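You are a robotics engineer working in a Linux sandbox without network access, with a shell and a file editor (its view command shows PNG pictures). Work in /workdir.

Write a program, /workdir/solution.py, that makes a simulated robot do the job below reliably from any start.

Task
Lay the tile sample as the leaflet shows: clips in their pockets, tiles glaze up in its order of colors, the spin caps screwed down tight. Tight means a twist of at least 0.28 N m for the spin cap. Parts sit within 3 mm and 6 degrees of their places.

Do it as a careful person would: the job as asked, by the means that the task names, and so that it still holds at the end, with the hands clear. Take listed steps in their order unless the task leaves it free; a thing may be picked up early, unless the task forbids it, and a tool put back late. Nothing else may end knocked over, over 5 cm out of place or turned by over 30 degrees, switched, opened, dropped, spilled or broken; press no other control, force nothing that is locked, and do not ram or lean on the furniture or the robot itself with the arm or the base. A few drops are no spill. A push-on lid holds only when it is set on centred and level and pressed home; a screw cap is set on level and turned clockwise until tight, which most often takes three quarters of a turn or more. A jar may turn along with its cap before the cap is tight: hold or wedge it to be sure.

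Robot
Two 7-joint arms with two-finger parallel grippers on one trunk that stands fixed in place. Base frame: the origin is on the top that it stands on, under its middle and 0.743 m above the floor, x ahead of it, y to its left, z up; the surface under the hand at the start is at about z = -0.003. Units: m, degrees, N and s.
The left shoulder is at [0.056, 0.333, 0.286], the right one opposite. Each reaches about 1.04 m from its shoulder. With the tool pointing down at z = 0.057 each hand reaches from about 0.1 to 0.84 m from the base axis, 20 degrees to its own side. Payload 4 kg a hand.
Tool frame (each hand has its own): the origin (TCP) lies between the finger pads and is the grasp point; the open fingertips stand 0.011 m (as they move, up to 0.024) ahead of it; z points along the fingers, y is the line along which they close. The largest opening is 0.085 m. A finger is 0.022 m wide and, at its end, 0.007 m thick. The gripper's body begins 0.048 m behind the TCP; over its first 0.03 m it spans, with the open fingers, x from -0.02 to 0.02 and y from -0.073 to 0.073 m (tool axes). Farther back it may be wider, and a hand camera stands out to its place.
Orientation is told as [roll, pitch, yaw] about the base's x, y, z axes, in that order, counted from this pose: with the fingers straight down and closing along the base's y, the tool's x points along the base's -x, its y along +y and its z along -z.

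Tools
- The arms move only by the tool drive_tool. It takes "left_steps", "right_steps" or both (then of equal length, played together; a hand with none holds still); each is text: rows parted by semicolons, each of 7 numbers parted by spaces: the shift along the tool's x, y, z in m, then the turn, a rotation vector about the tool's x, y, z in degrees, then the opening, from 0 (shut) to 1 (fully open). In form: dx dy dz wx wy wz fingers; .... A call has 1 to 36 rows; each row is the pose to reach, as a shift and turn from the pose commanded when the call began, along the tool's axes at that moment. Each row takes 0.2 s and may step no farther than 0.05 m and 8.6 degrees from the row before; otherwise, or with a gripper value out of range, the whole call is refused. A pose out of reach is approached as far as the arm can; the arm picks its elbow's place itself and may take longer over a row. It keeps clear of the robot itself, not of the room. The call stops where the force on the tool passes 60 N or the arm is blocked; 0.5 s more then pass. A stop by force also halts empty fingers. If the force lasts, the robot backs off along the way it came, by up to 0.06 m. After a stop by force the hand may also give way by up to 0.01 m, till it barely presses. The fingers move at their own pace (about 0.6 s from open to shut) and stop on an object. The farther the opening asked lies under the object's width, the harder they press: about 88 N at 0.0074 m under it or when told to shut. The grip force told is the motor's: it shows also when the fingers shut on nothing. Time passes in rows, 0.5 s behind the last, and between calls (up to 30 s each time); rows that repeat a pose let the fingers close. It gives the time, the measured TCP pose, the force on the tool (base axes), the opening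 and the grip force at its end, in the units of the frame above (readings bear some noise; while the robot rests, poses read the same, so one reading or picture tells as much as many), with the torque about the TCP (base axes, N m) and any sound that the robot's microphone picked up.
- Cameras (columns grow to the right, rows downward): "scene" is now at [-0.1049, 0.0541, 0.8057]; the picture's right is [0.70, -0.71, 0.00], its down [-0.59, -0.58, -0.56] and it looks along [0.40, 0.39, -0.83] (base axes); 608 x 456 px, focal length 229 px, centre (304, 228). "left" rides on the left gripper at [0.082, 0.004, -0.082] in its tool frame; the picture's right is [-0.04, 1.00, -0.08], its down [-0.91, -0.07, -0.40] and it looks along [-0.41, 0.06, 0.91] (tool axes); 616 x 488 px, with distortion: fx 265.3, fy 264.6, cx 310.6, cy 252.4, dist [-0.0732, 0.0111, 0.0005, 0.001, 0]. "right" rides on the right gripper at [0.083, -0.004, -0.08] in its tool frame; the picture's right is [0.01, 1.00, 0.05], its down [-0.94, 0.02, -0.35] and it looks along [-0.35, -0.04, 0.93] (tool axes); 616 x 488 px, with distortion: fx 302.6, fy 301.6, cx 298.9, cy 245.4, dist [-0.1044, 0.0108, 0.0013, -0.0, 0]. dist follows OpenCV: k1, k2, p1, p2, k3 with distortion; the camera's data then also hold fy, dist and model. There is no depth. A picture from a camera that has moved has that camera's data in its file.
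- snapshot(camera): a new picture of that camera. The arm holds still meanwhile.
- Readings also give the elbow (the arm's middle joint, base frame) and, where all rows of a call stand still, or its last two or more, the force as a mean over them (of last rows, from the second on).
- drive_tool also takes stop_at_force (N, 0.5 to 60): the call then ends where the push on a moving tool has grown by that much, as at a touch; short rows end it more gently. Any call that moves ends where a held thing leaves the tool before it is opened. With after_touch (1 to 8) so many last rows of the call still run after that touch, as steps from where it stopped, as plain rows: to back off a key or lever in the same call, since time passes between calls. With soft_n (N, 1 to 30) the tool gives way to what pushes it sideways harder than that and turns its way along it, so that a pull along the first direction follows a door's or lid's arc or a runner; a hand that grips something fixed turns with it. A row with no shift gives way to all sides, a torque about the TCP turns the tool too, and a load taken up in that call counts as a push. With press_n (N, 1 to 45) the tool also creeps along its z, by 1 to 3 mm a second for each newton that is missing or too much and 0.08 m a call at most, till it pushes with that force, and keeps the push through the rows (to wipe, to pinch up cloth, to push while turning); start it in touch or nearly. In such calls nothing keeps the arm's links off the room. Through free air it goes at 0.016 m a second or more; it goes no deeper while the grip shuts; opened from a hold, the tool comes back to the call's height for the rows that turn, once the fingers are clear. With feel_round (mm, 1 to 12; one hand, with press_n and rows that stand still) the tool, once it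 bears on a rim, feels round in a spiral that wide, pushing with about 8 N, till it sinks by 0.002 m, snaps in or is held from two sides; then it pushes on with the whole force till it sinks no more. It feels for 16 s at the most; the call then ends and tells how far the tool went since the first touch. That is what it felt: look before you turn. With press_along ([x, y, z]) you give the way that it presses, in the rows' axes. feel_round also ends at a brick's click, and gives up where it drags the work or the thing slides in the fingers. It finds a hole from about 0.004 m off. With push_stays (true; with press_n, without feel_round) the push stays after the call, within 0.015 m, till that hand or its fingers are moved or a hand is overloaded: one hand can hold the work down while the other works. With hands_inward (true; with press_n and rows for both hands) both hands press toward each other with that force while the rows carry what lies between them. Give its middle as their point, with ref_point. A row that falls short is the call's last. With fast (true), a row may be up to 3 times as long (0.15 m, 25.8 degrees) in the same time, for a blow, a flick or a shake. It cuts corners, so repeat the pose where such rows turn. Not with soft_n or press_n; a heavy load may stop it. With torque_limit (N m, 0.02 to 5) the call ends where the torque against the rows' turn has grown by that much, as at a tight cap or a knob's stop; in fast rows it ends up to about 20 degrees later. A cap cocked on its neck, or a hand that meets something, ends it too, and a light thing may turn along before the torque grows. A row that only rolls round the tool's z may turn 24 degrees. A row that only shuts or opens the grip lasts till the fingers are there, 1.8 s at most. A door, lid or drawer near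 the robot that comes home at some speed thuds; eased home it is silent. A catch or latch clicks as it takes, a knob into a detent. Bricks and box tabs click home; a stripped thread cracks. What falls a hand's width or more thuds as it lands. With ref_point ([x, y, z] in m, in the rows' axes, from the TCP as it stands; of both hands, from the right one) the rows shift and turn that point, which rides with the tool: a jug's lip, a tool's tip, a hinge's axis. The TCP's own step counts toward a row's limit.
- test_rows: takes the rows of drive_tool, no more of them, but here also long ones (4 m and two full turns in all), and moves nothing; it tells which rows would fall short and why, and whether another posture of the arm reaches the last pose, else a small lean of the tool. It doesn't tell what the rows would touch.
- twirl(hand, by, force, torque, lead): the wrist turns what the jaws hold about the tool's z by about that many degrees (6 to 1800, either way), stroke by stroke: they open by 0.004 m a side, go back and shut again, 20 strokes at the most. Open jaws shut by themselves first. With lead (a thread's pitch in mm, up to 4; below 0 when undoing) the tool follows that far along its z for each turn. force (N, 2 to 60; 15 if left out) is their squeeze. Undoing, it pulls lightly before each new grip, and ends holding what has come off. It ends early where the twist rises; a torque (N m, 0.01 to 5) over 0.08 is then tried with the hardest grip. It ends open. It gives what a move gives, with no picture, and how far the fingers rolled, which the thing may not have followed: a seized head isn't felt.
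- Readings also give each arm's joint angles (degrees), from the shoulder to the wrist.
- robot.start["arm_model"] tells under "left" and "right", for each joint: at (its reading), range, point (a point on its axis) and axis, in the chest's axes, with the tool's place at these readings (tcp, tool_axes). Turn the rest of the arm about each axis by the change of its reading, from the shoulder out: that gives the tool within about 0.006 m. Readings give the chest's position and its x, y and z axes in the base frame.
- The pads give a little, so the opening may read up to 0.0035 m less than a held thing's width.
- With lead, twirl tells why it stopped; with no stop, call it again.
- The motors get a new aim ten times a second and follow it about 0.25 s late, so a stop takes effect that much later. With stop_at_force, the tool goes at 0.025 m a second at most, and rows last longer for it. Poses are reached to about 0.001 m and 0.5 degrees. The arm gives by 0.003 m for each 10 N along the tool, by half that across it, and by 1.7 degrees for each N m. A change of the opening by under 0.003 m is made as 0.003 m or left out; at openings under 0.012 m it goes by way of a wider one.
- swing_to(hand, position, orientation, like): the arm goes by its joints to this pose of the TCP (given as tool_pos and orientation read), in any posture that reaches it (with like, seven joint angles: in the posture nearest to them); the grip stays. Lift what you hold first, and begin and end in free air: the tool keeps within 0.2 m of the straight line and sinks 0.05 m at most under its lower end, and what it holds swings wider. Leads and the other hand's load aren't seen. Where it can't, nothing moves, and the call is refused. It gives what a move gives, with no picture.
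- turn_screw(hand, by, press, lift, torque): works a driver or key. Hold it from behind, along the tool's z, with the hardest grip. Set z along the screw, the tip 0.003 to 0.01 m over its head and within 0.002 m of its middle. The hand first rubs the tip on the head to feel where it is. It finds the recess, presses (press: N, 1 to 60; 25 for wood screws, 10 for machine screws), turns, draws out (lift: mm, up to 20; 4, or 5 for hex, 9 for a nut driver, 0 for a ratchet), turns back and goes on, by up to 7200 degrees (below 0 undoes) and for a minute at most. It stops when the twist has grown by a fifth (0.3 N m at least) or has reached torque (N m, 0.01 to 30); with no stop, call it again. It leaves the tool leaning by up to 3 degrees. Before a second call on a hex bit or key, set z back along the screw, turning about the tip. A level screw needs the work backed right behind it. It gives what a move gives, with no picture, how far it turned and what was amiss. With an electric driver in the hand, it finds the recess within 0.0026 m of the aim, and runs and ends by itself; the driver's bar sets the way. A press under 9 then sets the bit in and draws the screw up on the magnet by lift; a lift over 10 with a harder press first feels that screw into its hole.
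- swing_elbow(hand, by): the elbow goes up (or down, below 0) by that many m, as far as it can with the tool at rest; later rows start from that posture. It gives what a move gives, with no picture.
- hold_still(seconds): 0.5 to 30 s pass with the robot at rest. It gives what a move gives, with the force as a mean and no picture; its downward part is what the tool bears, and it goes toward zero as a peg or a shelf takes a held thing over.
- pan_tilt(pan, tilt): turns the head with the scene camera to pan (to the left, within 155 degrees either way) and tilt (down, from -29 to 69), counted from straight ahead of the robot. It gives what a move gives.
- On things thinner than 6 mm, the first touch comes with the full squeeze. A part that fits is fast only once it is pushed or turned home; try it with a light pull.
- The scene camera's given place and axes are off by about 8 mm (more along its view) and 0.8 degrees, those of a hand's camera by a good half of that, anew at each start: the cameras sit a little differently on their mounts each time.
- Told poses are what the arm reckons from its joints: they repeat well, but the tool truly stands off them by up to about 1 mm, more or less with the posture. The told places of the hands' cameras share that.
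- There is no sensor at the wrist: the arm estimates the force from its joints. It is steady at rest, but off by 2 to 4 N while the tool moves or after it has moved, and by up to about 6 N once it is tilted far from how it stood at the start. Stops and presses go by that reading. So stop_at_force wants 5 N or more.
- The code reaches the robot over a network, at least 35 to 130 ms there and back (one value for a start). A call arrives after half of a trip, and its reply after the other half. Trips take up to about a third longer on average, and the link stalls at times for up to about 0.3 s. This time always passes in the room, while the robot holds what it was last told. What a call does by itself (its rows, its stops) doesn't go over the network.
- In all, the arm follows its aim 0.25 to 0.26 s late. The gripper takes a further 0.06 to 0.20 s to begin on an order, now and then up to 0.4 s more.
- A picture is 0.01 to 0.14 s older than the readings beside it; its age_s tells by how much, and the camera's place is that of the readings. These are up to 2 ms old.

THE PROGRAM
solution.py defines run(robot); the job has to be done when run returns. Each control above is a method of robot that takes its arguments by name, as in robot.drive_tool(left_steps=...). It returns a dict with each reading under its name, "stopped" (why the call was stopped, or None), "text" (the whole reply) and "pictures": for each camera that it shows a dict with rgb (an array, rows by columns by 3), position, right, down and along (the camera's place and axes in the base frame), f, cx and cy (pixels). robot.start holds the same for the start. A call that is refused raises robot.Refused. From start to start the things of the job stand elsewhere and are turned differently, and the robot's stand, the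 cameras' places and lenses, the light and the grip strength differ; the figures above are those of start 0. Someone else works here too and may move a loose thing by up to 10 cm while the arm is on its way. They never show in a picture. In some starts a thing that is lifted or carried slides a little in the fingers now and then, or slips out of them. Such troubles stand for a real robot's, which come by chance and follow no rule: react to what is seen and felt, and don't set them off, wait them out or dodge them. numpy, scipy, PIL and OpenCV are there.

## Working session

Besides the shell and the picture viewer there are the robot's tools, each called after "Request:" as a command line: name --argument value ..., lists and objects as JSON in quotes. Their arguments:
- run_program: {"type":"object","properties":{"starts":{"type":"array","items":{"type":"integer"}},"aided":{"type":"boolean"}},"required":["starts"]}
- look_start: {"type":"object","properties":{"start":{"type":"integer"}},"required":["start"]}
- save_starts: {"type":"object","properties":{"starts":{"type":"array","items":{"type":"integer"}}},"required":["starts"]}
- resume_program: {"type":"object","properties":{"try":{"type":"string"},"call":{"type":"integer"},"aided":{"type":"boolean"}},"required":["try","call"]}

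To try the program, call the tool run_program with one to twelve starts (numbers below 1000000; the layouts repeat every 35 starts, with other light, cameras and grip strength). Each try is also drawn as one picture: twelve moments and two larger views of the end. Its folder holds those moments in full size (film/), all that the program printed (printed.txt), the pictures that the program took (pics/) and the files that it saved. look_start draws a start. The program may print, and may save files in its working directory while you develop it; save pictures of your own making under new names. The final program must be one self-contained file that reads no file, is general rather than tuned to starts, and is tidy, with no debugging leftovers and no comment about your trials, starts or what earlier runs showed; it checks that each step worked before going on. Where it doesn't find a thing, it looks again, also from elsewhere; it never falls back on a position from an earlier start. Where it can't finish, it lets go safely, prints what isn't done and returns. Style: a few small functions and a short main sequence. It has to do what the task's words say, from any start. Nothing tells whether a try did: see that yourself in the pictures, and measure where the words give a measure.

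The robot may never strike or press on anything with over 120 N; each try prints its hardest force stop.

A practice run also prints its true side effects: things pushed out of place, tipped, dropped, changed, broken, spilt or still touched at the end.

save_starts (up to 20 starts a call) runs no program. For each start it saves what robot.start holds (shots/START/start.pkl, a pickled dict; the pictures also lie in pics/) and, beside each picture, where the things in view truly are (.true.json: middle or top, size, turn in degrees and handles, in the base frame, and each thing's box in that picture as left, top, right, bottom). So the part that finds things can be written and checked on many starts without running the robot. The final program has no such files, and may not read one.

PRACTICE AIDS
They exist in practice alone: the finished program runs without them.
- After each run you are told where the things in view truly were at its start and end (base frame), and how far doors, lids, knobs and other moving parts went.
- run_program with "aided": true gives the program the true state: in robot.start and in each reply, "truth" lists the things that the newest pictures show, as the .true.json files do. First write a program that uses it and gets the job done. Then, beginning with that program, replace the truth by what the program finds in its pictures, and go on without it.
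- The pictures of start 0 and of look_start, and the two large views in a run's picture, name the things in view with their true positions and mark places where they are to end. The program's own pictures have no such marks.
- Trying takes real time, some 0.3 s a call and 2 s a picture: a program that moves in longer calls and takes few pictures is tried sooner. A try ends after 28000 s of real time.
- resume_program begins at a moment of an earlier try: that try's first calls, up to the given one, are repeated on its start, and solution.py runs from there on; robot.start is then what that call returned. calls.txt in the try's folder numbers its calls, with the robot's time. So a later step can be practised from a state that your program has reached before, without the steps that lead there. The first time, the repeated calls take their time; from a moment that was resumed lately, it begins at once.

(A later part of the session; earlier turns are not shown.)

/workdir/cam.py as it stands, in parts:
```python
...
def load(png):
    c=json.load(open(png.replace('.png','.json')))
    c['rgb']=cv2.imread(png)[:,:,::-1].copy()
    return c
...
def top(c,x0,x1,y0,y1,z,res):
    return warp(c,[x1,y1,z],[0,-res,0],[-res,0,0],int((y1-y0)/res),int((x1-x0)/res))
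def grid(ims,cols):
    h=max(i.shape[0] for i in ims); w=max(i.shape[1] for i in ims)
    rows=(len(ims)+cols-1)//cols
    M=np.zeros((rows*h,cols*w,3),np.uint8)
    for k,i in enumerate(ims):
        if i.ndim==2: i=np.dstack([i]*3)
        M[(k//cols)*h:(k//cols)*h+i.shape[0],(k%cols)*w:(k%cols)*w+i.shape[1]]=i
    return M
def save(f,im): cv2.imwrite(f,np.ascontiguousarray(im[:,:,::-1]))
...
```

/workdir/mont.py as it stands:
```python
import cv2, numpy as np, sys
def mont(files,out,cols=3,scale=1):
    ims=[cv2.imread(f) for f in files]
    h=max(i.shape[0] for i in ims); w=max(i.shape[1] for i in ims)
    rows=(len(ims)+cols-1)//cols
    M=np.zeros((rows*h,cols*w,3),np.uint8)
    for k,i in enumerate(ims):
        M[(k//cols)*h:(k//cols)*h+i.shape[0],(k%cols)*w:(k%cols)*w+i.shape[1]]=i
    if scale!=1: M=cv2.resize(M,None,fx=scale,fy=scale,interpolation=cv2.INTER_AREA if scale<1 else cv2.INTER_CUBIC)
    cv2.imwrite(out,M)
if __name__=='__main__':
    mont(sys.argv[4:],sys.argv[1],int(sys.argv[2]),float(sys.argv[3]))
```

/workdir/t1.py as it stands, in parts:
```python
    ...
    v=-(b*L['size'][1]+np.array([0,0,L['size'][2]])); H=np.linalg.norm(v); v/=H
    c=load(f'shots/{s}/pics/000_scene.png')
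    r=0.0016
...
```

View /workdir/v/a.png

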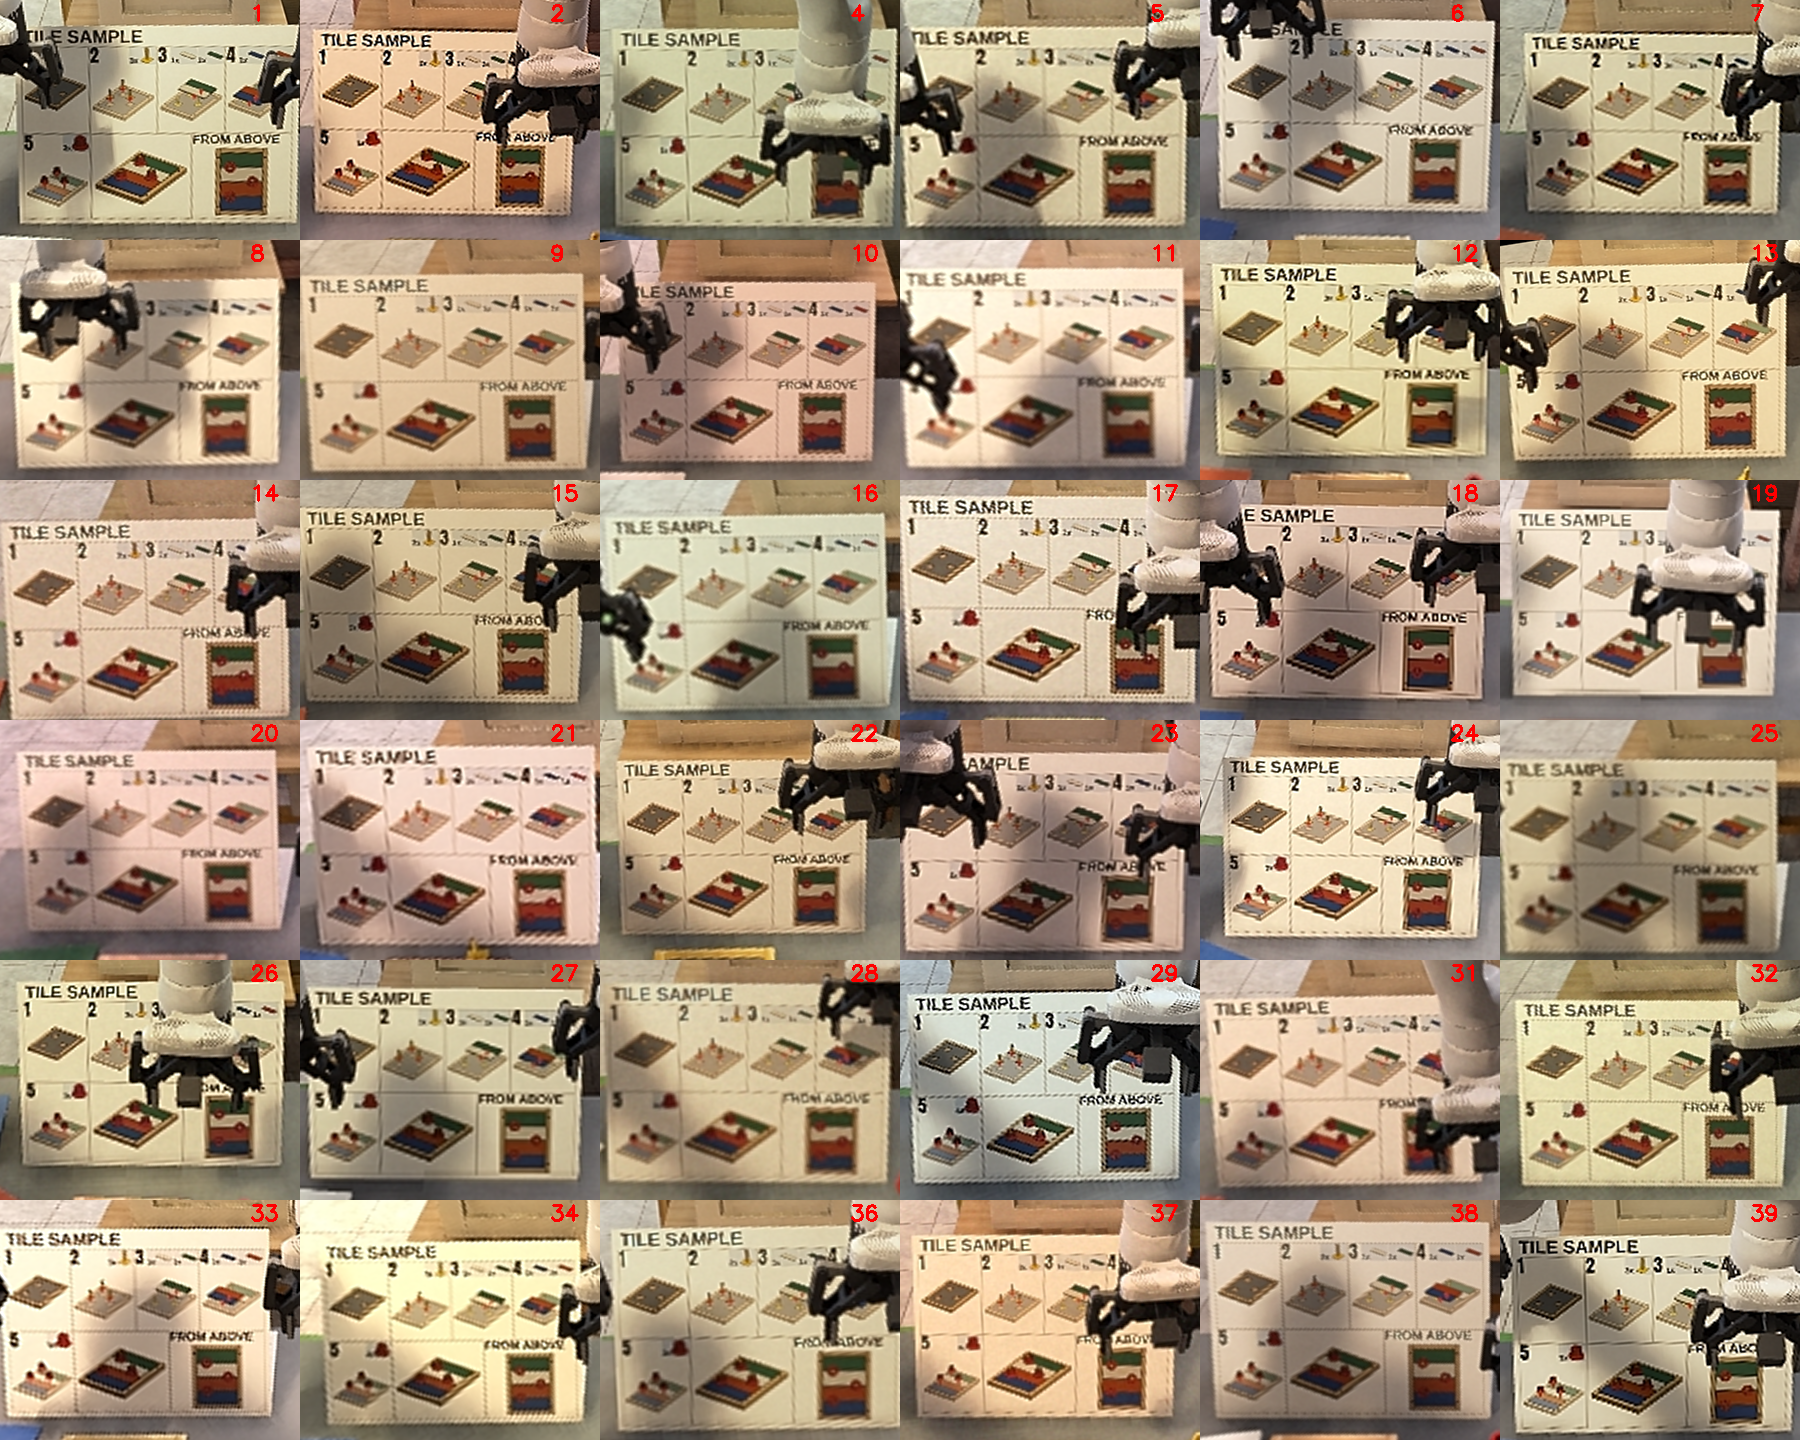

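```bash
cd /workdir; cat > t2.py <<'E'
from cam import *
ims=[]
for s in range(35):
    c=load(f'shots/{s}/pics/000_scene.png')
    im=top(c,-0.15,0.7,-0.5,0.85,0,0.0037).copy()
    cv2.putText(im,str(s),(250,20),0,0.7,(255,0,0),2)
    ims.append(im)
save('v/a.png',grid(ims,5))
E
python3 t2.py
```

```text
(no output)
```

View /workdir/v/a.png

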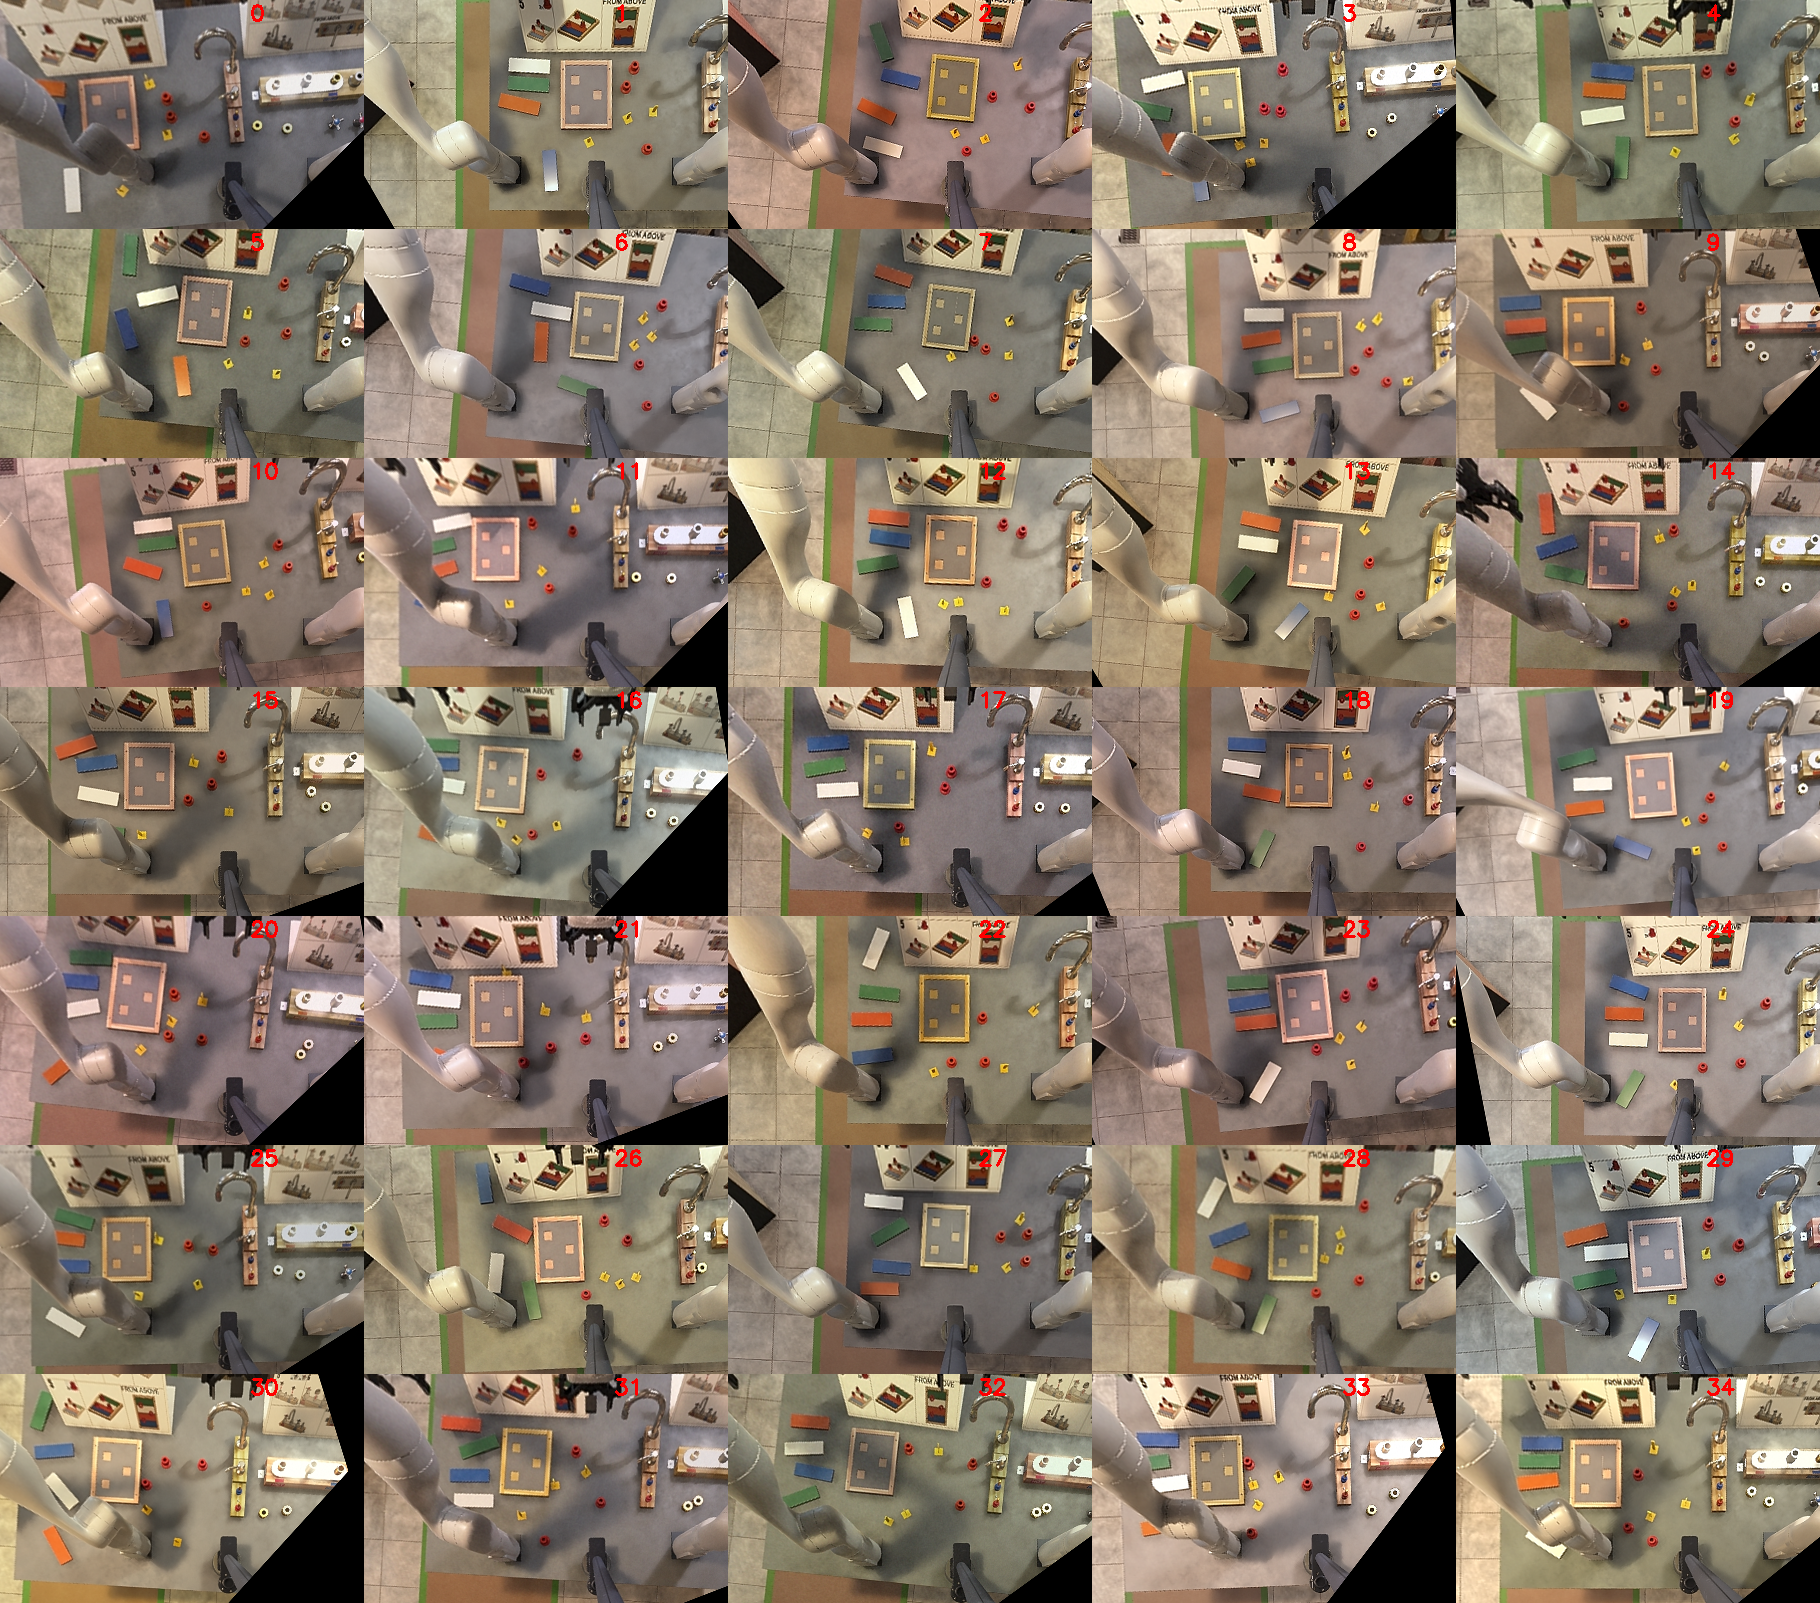

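```bash
cd /workdir; cat > lib0.py <<'E'
import numpy as np, cv2, pickle, json
from scipy.spatial.transform import Rotation as Rot
R0=np.diag([-1.,1,-1])
def RM(rpy): return Rot.from_euler('xyz',rpy,degrees=True).as_matrix()@R0
def RPY(R): return Rot.from_matrix(R@R0).as_euler('xyz',degrees=True)
class H:
    def __init__(s,robot,side,st): s.r=robot; s.side=side; s.st=st; s.open=1.0
    def g(s,k): return s.st['last'][s.side+'_'+k]
    @property
    def p(s): return np.array(s.g('tool_pos'))
    @property
    def R(s): return RM(s.g('orientation'))
    def call(s,name,**k):
        r=getattr(s.r,name)(**k)
        if s.side+'_tool_pos' in r: s.st['last']={**s.st['last'],**r}
        return r
    def rows(s,rows,**k):
        t='; '.join(' '.join('%.5f'%v for v in r) for r in rows)
        r=s.call('drive_tool',**{s.side+'_steps':t},**k)
        if r['stopped']: print('STOP',r['stopped'])
        return r
    def go(s,p,R=None,op=None,step=0.04,hold=0,**k):
        if op is not None: s.open=op
        R=s.R if R is None else R
        d=s.R.T@(np.array(p)-s.p); w=Rot.from_matrix(s.R.T@R).as_rotvec(degrees=True)
        n=int(max(1,np.ceil(np.linalg.norm(d)/step),np.ceil(np.linalg.norm(w)/8)))
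        return s.rows([[*(d*min(i,n)/n),*(w*min(i,n)/n),s.open] for i in range(1,n+1+hold)],**k)
    def grip(s,w,n=1):
        s.open=w/0.085
        return s.rows([[0]*6+[s.open]]*n)
    def snap(s):
        return s.call('snapshot',camera=s.side)
    def show(s,tag=''):
        print(tag,s.st['last']['clock'],s.p,s.g('orientation'),'F',s.g('force'),'T',s.g('ft_torque'),'w',s.g('width'),s.g('finger_force'),s.g('joint angles'))
E
cat > e1.py <<'E'
def run(robot):
    st={'last':robot.start}
    L=H(robot,'left',st); R=H(robot,'right',st)
    print(robot.start['truth'])
    print([a for a in dir(robot) if not a.startswith('_')])
    r=L.go([0.35,0.35,0.28]); print(r['text']); print(r.keys(), r['pictures'].keys())
    r=R.go([0.40,0.04,0.30],RM([0,-25,0])); r=R.snap(); print(r['text'],r.keys())
    R.go([0.47,0.13,0.25],RM([0,-30,0])); R.snap()
    R.go([0.47,-0.06,0.25],RM([0,-30,0])); R.snap()
    R.go([0.35,0.04,0.15],RM([0,0,0])); R.snap(); R.show()
    R.go([0.36,0.02,0.06],RM([0,0,0])); R.snap(); R.show()
    R.go([0.36,0.02,0.10],RM([0,0,0]))
    R.go([0.374,-0.107,0.07],RM([0,0,0])); R.snap(); R.show()
    R.go([0.26,-0.115,0.08],RM([0,0,26])); R.snap(); R.show()
    R.go([0.26,-0.115,0.03],RM([0,0,26])); R.snap(); R.show()
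    R.go([0.26,-0.115,0.03],RM([0,0,-64])); R.snap(); R.show()
    R.go([0.26,-0.115,0.08],RM([0,0,-64]));
    R.go([0.374,-0.107,0.08],RM([0,0,0]))
    R.go([0.374,-0.107,0.02],RM([0,0,0])); R.snap(); R.show()
    R.go([0.374,-0.107,0.15],RM([0,0,0]))
    r=robot.test_rows(right_steps='0.2 0.5 0 0 0 0 1; 0.3 -0.2 0.1 0 0 0 1'); print(r)
    r=robot.test_rows(right_steps='0 0 0 0 0 90 1; 0 0 0 0 0 170 1'); print(r)
    r=robot.test_rows(right_steps='0 0 0.02 0 0 0 1'); print(r)
    r=robot.pan_tilt(pan=0,tilt=69); print(r['text'], r['pictures'].keys())
E
cat lib0.py e1.py > solution.py
```

```text
(no output)
```

Request:
run_program --starts '[1]' --aided true

```text
start 1: the program ran to its end; ended at 26 s after 29 calls; force stops 0; side effects: none; picture: runs/004_start1/film.png
truly, at the start (base frame, m): green sample tile middle [0.384, 0.255, -0.003], turned 86.0 degrees; white sample tile middle [0.452, 0.252, -0.003], turned -93.0 degrees; orange sample tile middle [0.309, 0.288, -0.003], turned -103.0 degrees; blue sample tile middle [0.063, 0.171, -0.003], turned 5.0 degrees; leveling clip middle [0.171, 0.028, 0.015], turned -64.0 degrees; leveling clip middle [0.26, -0.115, 0.015], turned -64.0 degrees; leveling clip middle [0.286, -0.211, 0.015], turned 90.0 degrees; spin cap middle [0.374, -0.107, 0.005], turned 172.0 degrees; spin cap middle [0.446, -0.138, 0.005], turned 150.0 degrees; spin cap middle [0.146, -0.188, 0.005], turned -119.0 degrees; gooseneck spout middle [0.455, -0.361, 0.099], turned -180.0 degrees; tile leaflet middle [0.61, 0.041, 0.132], turned -90.0 degrees; soap pump middle [0.352, -0.394, 0.037], turned -160.0 degrees; blue valve cartridge middle [0.29, -0.416, 0.031], turned -90.0 degrees; red valve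 cartridge middle [0.23, -0.417, 0.031], turned -90.0 degrees
truly, at the end (base frame, m): green sample tile middle [0.384, 0.255, -0.003], turned 86.0 degrees; white sample tile middle [0.452, 0.252, -0.003], turned -93.0 degrees; orange sample tile middle [0.309, 0.288, -0.003], turned -103.0 degrees; blue sample tile middle [0.063, 0.171, -0.003], turned 5.0 degrees; leveling clip middle [0.171, 0.028, 0.015], turned -64.0 degrees; leveling clip middle [0.26, -0.115, 0.015], turned -64.0 degrees; leveling clip middle [0.286, -0.211, 0.015], turned 90.0 degrees; spin cap middle [0.374, -0.107, 0.005], turned 172.0 degrees; spin cap middle [0.446, -0.138, 0.005], turned 150.0 degrees; spin cap middle [0.146, -0.188, 0.005], turned -119.0 degrees; gooseneck spout middle [0.455, -0.361, 0.099], turned -180.0 degrees; tile leaflet middle [0.61, 0.041, 0.132], turned -90.0 degrees; soap pump middle [0.352, -0.394, 0.037], turned -160.0 degrees; blue valve cartridge middle [0.29, -0.416, 0.031], turned -90.0 degrees; red valve cartridge middle [0.23, -0.417, 0.031], turned -90.0 degrees
lue sample tile', 'centre': [0.063, 0.171, -0.003], 'size': [0.153, 0.051, 0.01], 'yaw': 5.0, 'tilt': 0, 'foot_top_z': [-0.008, 0.002]}, {'name': 'leveling clip', 'centre': [0.171, 0.028, 0.015], 'size': [0.029, 0.033, 0.047], 'yaw': -64.0, 'tilt': 0, 'foot_top_z': [-0.008, 0.038]}, {'name': 'leveling clip', 'centre': [0.26, -0.115, 0.015], 'size': [0.029, 0.033, 0.047], 'yaw': -64.0, 'tilt': 0, 'foot_top_z': [-0.008, 0.038]}, {'name': 'leveling clip', 'centre': [0.286, -0.211, 0.015], 'size': [0.029, 0.033, 0.047], 'yaw': 90.0, 'tilt': 0, 'foot_top_z': [-0.008, 0.038]}, {'name': 'spin cap', 'centre': [0.374, -0.107, 0.005], 'size': [0.041, 0.039, 0.027], 'yaw': 172.0, 'tilt': 0, 'foot_top_z':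 [-0.008, 0.018]}, {'name': 'spin cap', 'centre': [0.446, -0.138, 0.005], 'size': [0.041, 0.039, 0.027], 'yaw': 150.0, 'tilt': 0, 'foot_top_z': [-0.008, 0.018]}, {'name': 'spin cap', 'centre': [0.146, -0.188, 0.005], 'size': [0.041, 0.039, 0.027], 'yaw': -119.0, 'tilt': 0, 'foot_top_z': [-0.008, 0.018]}, {'name': 'gooseneck spout', 'centre': [0.455, -0.361, 0.099], 'size': [0.038, 0.141, 0.201], 'yaw': -180.0, 'tilt': 2, 'foot_top_z': [-0.004, 0.202]}, {'name': 'tile leaflet', 'centre': [0.61, 0.041, 0.132], 'size': [0.444, 0.204, 0.281], 'yaw': -90.0, 'tilt': 0, 'foot_top_z': [-0.008, 0.272]}, {'name': 'soap pump', 'centre': [0.352, -0.394, 0.037], 'size': [0.03, 0.075, 0.074], 'yaw': -160.0, 'tilt': 0, 'foot_top_z': [-0.001, 0.074]}, {'name': 'blue valve cartridge', 'centre': [0.29, -0.416, 0.031], 'size': [0.023, 0.023, 0.062], 'yaw': -90.0, 'tilt': 0, 'foot_top_z': [0.0, 0.062]}, {'name': 'red valve cartridge', 'centre': [0.23, -0.417, 0.031], 'size': [0.023, 0.023, 0.062], 'yaw': -90.0, 'tilt': 0, 'foot_top_z': [0.0, 0.062]}], 'pictures': {}}
clock: 25.9
left_tool_pos: [0.3496, 0.3502, 0.2802]
left_orientation: [-0.1, 0.0, 0.0]
left_force: [0.6, 0.5, 0.0]
left_ft_torque: [-0.21, 0.15, -0.1]
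left_width: 0.0852
left_finger_force: 0.2
left_joint angles: [-79.0, 21.2, -95.2, 110.5, 22.1, 72.7, 156.6]
left_elbow: [0.0761, 0.476, 0.6799]
right_tool_pos: [0.3743, -0.1065, 0.1501]
right_orientation: [-0.1, 0.0, -0.1]
right_force: [-0.2, 0.3, -0.2]
right_ft_torque: [-0.01, 0.04, -0.02]
right_width: 0.0852
right_finger_force: 0.0
right_joint angles: [3.5, 29.2, -44.6, 110.3, 26.2, 51.1, 118.5]
right_elbow: [0.261, -0.3249, 0.655]
chest position: [0.0001, -0.0, 0.2858]
chest axes: [[1.0, 0.0, 0.0], [0.0, 1.0, 0.0], [0.0, 0.0, 1.0]]
head pan, tilt: [0.1, 68.8] dict_keys([])
```

```bash
cd /workdir; cut -c1-420 runs/004_start1/printed.txt | grep -v -E '^(left|right|chest|head)' ; ls runs/004_start1/ runs/004_start1/pics; cut -c1-150 runs/004_start1/calls.txt | head -8
```

```text
[{'name': 'green sample tile', 'centre': [0.384, 0.255, -0.003], 'size': [0.153, 0.051, 0.01], 'yaw': 86.0, 'tilt': 0, 'foot_top_z': [-0.008, 0.002]}, {'name': 'white sample tile', 'centre': [0.452, 0.252, -0.003], 'size': [0.153, 0.051, 0.01], 'yaw': -93.0, 'tilt': 0, 'foot_top_z': [-0.008, 0.002]}, {'name': 'orange sample tile', 'centre': [0.309, 0.288, -0.003], 'size': [0.153, 0.051, 0.01], 'yaw': -103.0, 'tilt': 
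['Refused', 'start']
clock: 1.6
dict_keys(['stopped', 'text', 'clock', 'left_tool_pos', 'left_orientation', 'left_force', 'left_ft_torque', 'left_width', 'left_finger_force', 'left_joint angles', 'left_elbow', 'right_tool_pos', 'right_orientation', 'right_force', 'right_ft_torque', 'right_width', 'right_finger_force', 'right_joint angles', 'right_elbow', "left joints allow a turn about the tool's z of", 'chest position', 'chest axes', 'head pan, ti
taken dict_keys(['stopped', 'text', 'taken', 'truth', 'pictures'])
 9.8 [0.3494 0.0423 0.1508] [0.2, 0.2, 0.0] F [-1.7, -1.2, -0.1] T [0.08, -0.14, 0.12] w 0.0852 0.1 [26.3, 37.9, -40.9, 94.0, 27.7, 58.7, 104.0]
 11.0 [0.3594 0.0191 0.0605] [0.2, 0.0, 0.0] F [0.3, -0.3, 0.7] T [0.2, 0.12, 0.13] w 0.0852 0.1 [26.6, 44.5, -35.4, 101.7, 34.9, 45.1, 100.3]
 13.4 [ 0.3745 -0.1071  0.0697] [-0.1, 0.1, 0.0] F [-0.7, 1.4, 1.6] T [-0.13, -0.04, 0.06] w 0.0852 0.1 [9.0, 37.6, -37.5, 115.5, 36.1, 39.0, 110.1]
 14.8 [ 0.2598 -0.1151  0.08  ] [-0.2, -0.4, 25.8] F [0.6, 0.9, -0.1] T [0.03, 0.04, -0.06] w 0.0852 0.0 [13.3, 30.3, -45.2, 131.7, 42.3, 32.8, 114.3]
 15.9 [ 0.2589 -0.1147  0.0292] [0.4, 0.2, 25.9] F [-1.7, -0.4, 1.9] T [-0.02, -0.35, -0.08] w 0.0852 0.1 [22.8, 36.5, -32.2, 134.1, 53.5, 22.6, 105.1]
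 19.0 [ 0.2607 -0.1144  0.0307] [0.0, -0.3, -64.0] F [-0.3, -0.2, -0.6] T [-0.12, -0.07, 0.14] w 0.0852 0.0 [38.9, 32.1, -10.8, 134.3, 23.1, 15.4, 45.6]
 23.2 [ 0.3734 -0.1077  0.0193] [-0.1, 0.0, -0.1] F [-0.4, -0.3, 0.2] T [-0.13, -0.11, 0.19] w 0.0852 0.2 [14.8, 42.4, -29.2, 117.7, 41.0, 30.3, 105.7]
{'stopped': None, 'text': 'right hand would fall short: row 1, 2 (row 1: the arm would meet the other arm; short by 0.109 m and 0.0 degrees; no clear posture reaches the last pose from here)', 'right hand would fall short': 'row 1, 2 (row 1: the arm would meet the other arm; short by 0.109 m and 0.0 degrees; no clear posture reaches the last pose from here)', 'truth': [{'name': 'green sample tile', 'centre': [0.384, 
{'stopped': None, 'text': 'every row is in reach', 'every row is in reach': '', 'truth': [{'name': 'green sample tile', 'centre': [0.384, 0.255, -0.003], 'size': [0.153, 0.051, 0.01], 'yaw': 86.0, 'tilt': 0, 'foot_top_z': [-0.008, 0.002]}, {'name': 'white sample tile', 'centre': [0.452, 0.252, -0.003], 'size': [0.153, 0.051, 0.01], 'yaw': -93.0, 'tilt': 0, 'foot_top_z': [-0.008, 0.002]}, {'name': 'orange sample tile'
{'stopped': None, 'text': 'every row is in reach', 'every row is in reach': '', 'truth': [{'name': 'green sample tile', 'centre': [0.384, 0.255, -0.003], 'size': [0.153, 0.051, 0.01], 'yaw': 86.0, 'tilt': 0, 'foot_top_z': [-0.008, 0.002]}, {'name': 'white sample tile', 'centre': [0.452, 0.252, -0.003], 'size': [0.153, 0.051, 0.01], 'yaw': -93.0, 'tilt': 0, 'foot_top_z': [-0.008, 0.002]}, {'name': 'orange sample tile'
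clock: 25.9
runs/004_start1/:
calls.txt
film
film.png
pics
printed.txt
solution.py

runs/004_start1/pics:
000_left.json
000_left.png
000_right.json
000_right.png
000_scene.json
000_scene.png
003_right.json
003_right.png
006_right.json
006_right.png
008_right.json
008_right.png
010_right.json
010_right.png
012_right.json
012_right.png
016_right.json
016_right.png
018_right.json
018_right.png
020_right.json
020_right.png
023_right.json
023_right.png
027_right.json
027_right.png
1 1.6 s drive_tool
2 4.1 s drive_tool
3 4.3 s snapshot
4 6.4 s drive_tool
5 6.4 s snapshot
6 8.0 s drive_tool
7 8.1 s snapshot
8 9.8 s drive_tool
```

```bash
cd /workdir; sed -n 3,26p runs/004_start1/printed.txt | cut -c1-200; python3 mont.py v/a.png 3 1 runs/004_start1/pics/0{03,06,08,10,12,16,20,23,27}_right.png; cat runs/004_start1/pics/027_right.json
```

```text
clock: 1.6
left_tool_pos: [0.3498, 0.3503, 0.279]
left_orientation: [-0.2, -0.3, 0.0]
left_force: [0.6, 0.7, -0.5]
left_ft_torque: [-0.24, 0.24, -0.1]
left_width: 0.0852
left_finger_force: 0.1
left_joint angles: [-79.4, 21.2, -95.4, 110.8, 22.1, 72.3, 156.7]
left_elbow: [0.0748, 0.476, 0.681]
right_tool_pos: [0.4315, -0.1584, 0.296]
right_orientation: [0.1, 0.1, 0.0]
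right_force: [-0.1, -0.1, -0.1]
right_ft_torque: [-0.06, -0.04, -0.07]
right_width: 0.0852
right_finger_force: 0.0
right_joint angles: [-4.4, 19.0, -39.6, 90.3, 12.3, 75.1, 143.1]
right_elbow: [0.192, -0.3469, 0.6851]
left joints allow a turn about the tool's z of: [70.0, -350.0]
chest position: [0.0001, -0.0, 0.2858]
chest axes: [[1.0, 0.0, 0.0], [0.0, 1.0, 0.0], [0.0, 0.0, 1.0]]
head pan, tilt: [9.0, 66.5]
dict_keys(['stopped', 'text', 'clock', 'left_tool_pos', 'left_orientation', 'left_force', 'left_ft_torque', 'left_width', 'left_finger_force', 'left_joint angles', 'left_elbow', 'right_tool_pos', 'rig
taken dict_keys(['stopped', 'text', 'taken', 'truth', 'pictures'])
 9.8 [0.3494 0.0423 0.1508] [0.2, 0.2, 0.0] F [-1.7, -1.2, -0.1] T [0.08, -0.14, 0.12] w 0.0852 0.1 [26.3, 37.9, -40.9, 94.0, 27.7, 58.7, 104.0]
{"position": [0.2934, -0.1143, 0.0946], "right": [-0.0212, 0.9992, -0.0316], "down": [0.882, 0.0336, 0.47], "along": [0.4708, -0.018, -0.882], "f": 270.2, "cx": 312.0, "cy": 249.9, "fy": 270.6, "dist": [-0.0755, 0.0132, 0.0017, 0.0002, 0], "model": "radial", "age_s": 0.041}
```

View /workdir/v/a.png

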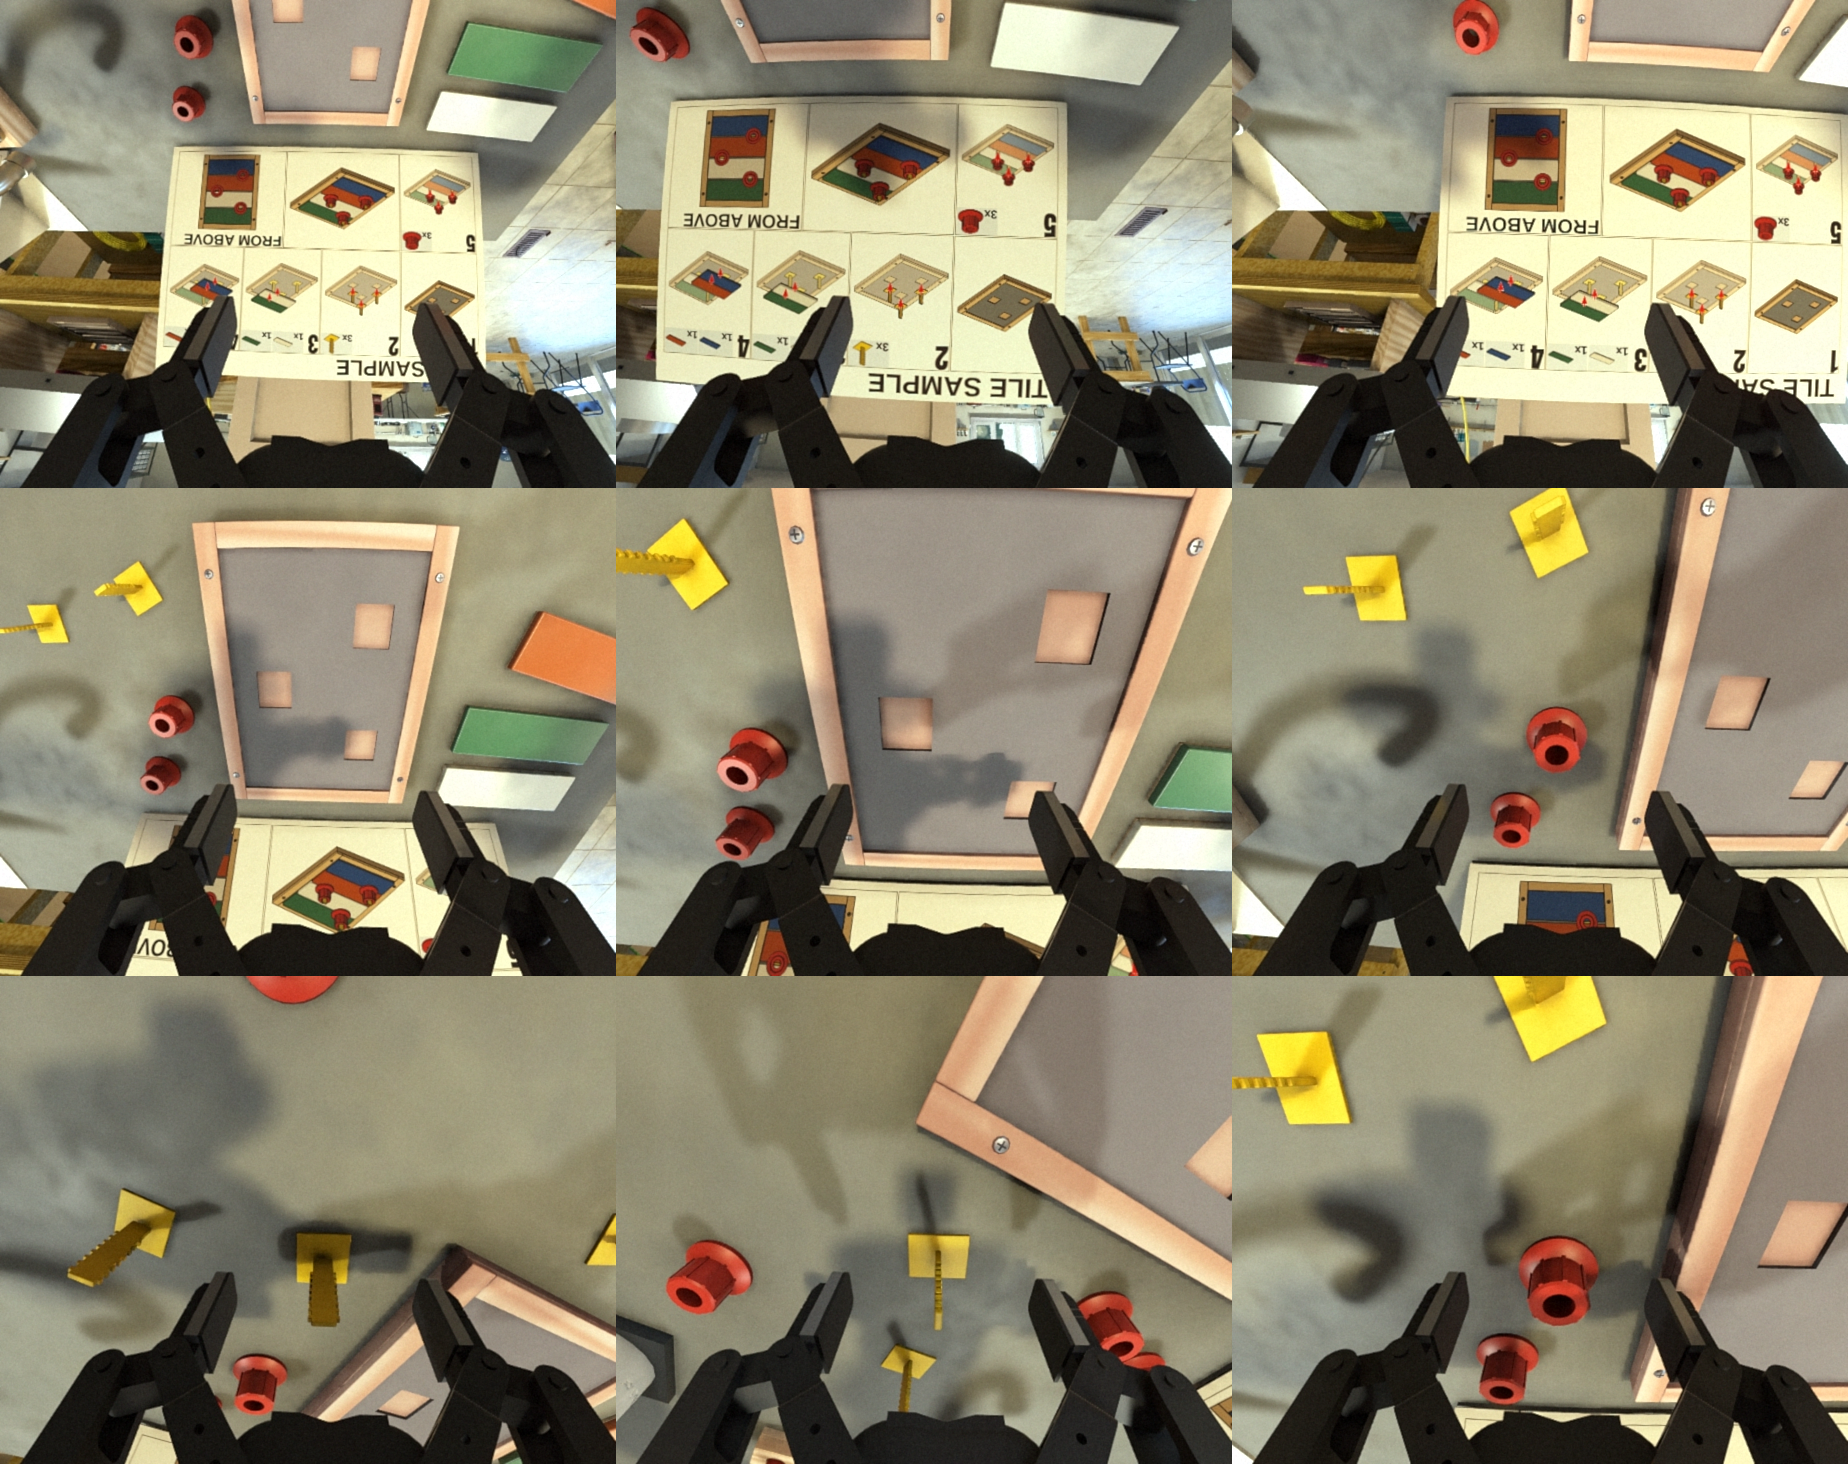

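```bash
cd /workdir; sed -n 24p runs/004_start1/printed.txt | rev | cut -c1-80 | rev; cat > t3.py <<'E'
from cam import *
d='runs/004_start1/pics/'
a=load(d+'006_right.png')['rgb'][90:400,30:460][::-1,::-1]
a=cv2.resize(a,None,fx=3,fy=3,interpolation=cv2.INTER_CUBIC)
z=lambda f,x,y:cv2.resize(load(d+f+'_right.png')['rgb'][y-60:y+60,x-54:x+54],None,fx=4,fy=4,interpolation=cv2.INTER_CUBIC)
b=grid([z('020',322,302),z('023',322,302),z('027',326,305)],3)
save('v/a.png',np.vstack([a,b[:,:a.shape[1]]]))
E
python3 t3.py
```

```text
bash: rev: command not found
bash: rev: command not found
```

View /workdir/v/a.png

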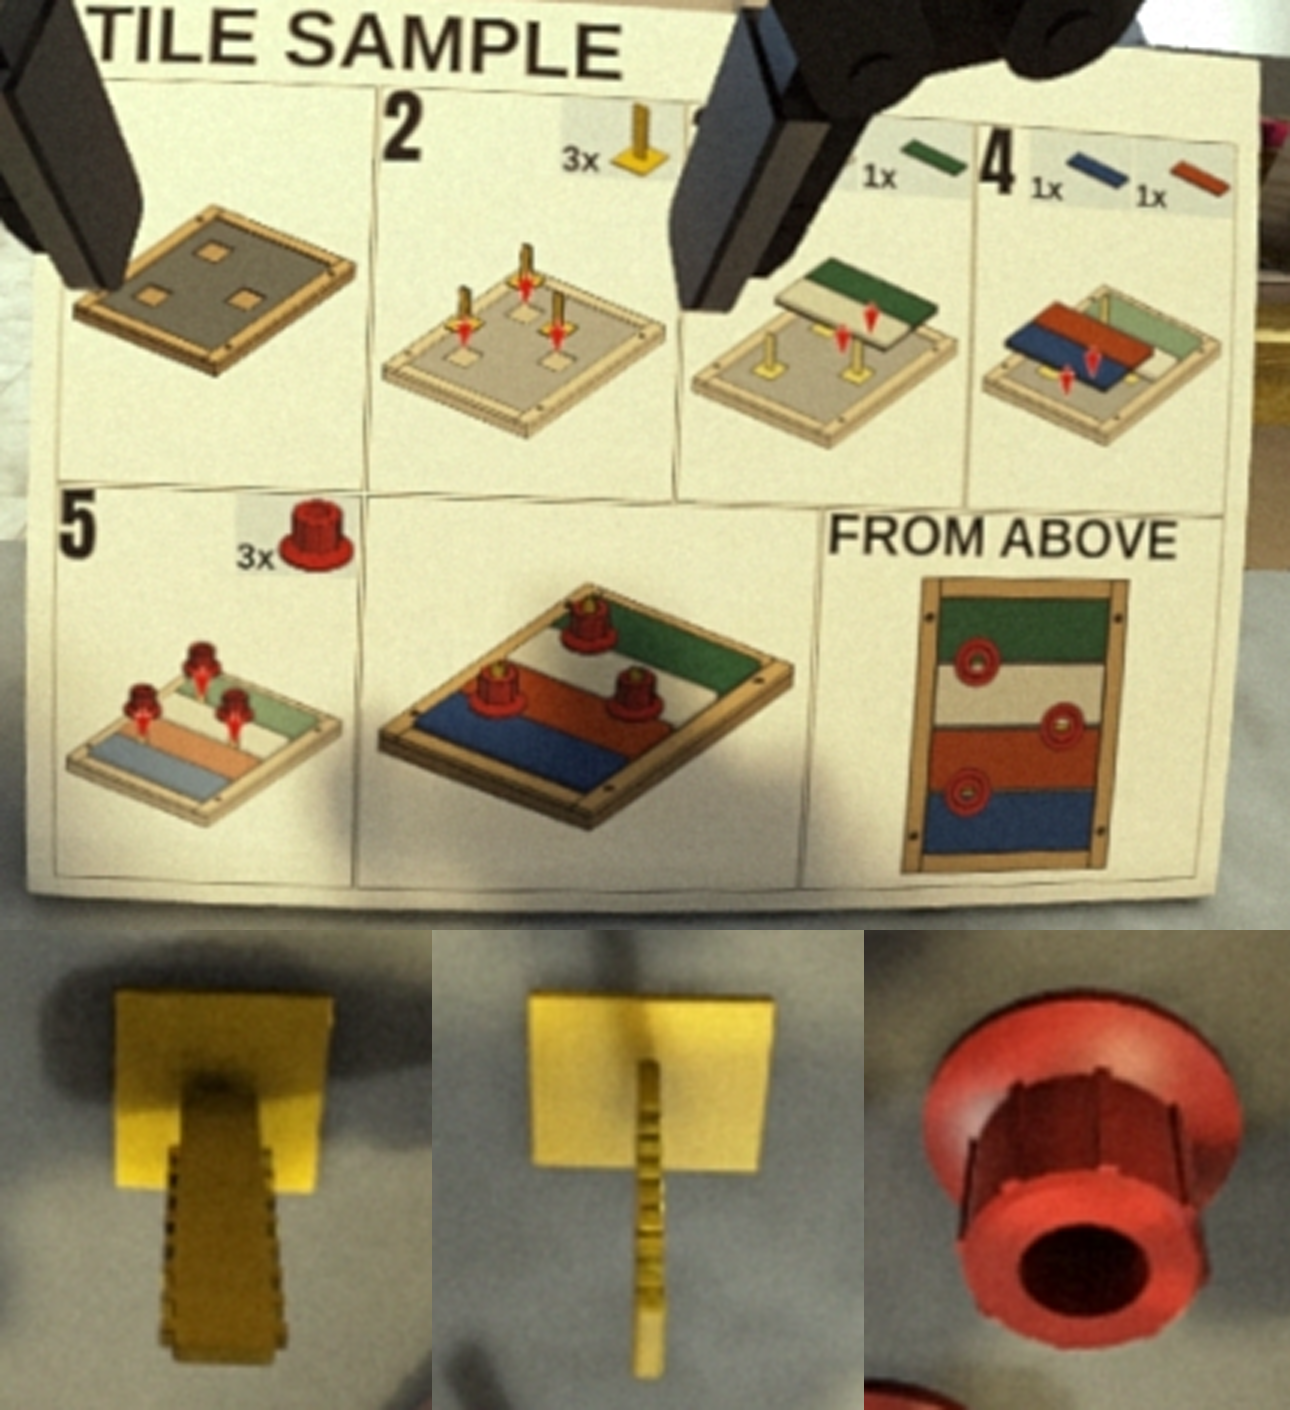

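```bash
cd /workdir; cat > e1.py <<'E'
def run(robot):
    st={'last':robot.start}
    L=H(robot,'left',st); R=H(robot,'right',st)
    out=[]
    def shot(h):
        h.call('hold_still',seconds=0.5)
        c=h.snap()['pictures'][h.side]; c['p']=h.p; c['R']=h.R; c['side']=h.side; out.append(c); h.show()
    r=L.go([0.35,0.55,0.28]); print(r['pictures'].keys())
    B=np.array([0.35,0.03,0])
    for h,yaws in((R,[0,60,120,-60]),(L,[0,-60,-120,45])):
        for yaw in yaws:
            h.go(B+[0,0,0.16],RM([0,0,yaw])); shot(h)
            h.go(B+[0,0,0.07],RM([0,0,yaw])); shot(h)
        h.go(B+[0,0,0.16],RM([0,0,0]))
        h.go(B+[0.06,0,0.12],RM([0,20,0])); shot(h)
        h.go(B+[-0.04,0,0.08],RM([0,-25,0])); shot(h)
        h.go(B+[0,-0.04,0.08],RM([25,0,0])); shot(h)
        h.go(B+[0,0.04,0.08],RM([-25,0,0])); shot(h)
        h.go(B+[0,0,0.08],RM([0,0,0]))
        for w in(0.07,0.055,0.04,0.025,0.012,0):
            h.grip(w); shot(h)
        for xy in([0.35,0.03],[0.35,-0.058],[0.2,0.1]):
            h.go([*xy,0.06],RM([0,0,0]))
            h.go([*xy,0.0],stop_at_force=6,step=0.002); h.show('touch')
            h.call('hold_still',seconds=1); h.show('rest')
            h.go([*xy,0.06],RM([0,0,0]))
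        for w in(0.025,0.05,0.085):
            h.grip(w)
            h.go([*xy,0.025]);h.go([*xy,-0.01],stop_at_force=6,step=0.001); h.show('touch %g'%w)
            h.go([*xy,0.06],RM([0,0,0]))
        h.go([0.3,0.03,0.28])
        h.go([0.35,-0.3 if h is R else 0.4,0.33])
    pickle.dump(out,open('views.pkl','wb'))
E
cat lib0.py e1.py > solution.py
```

```text
(no output)
```

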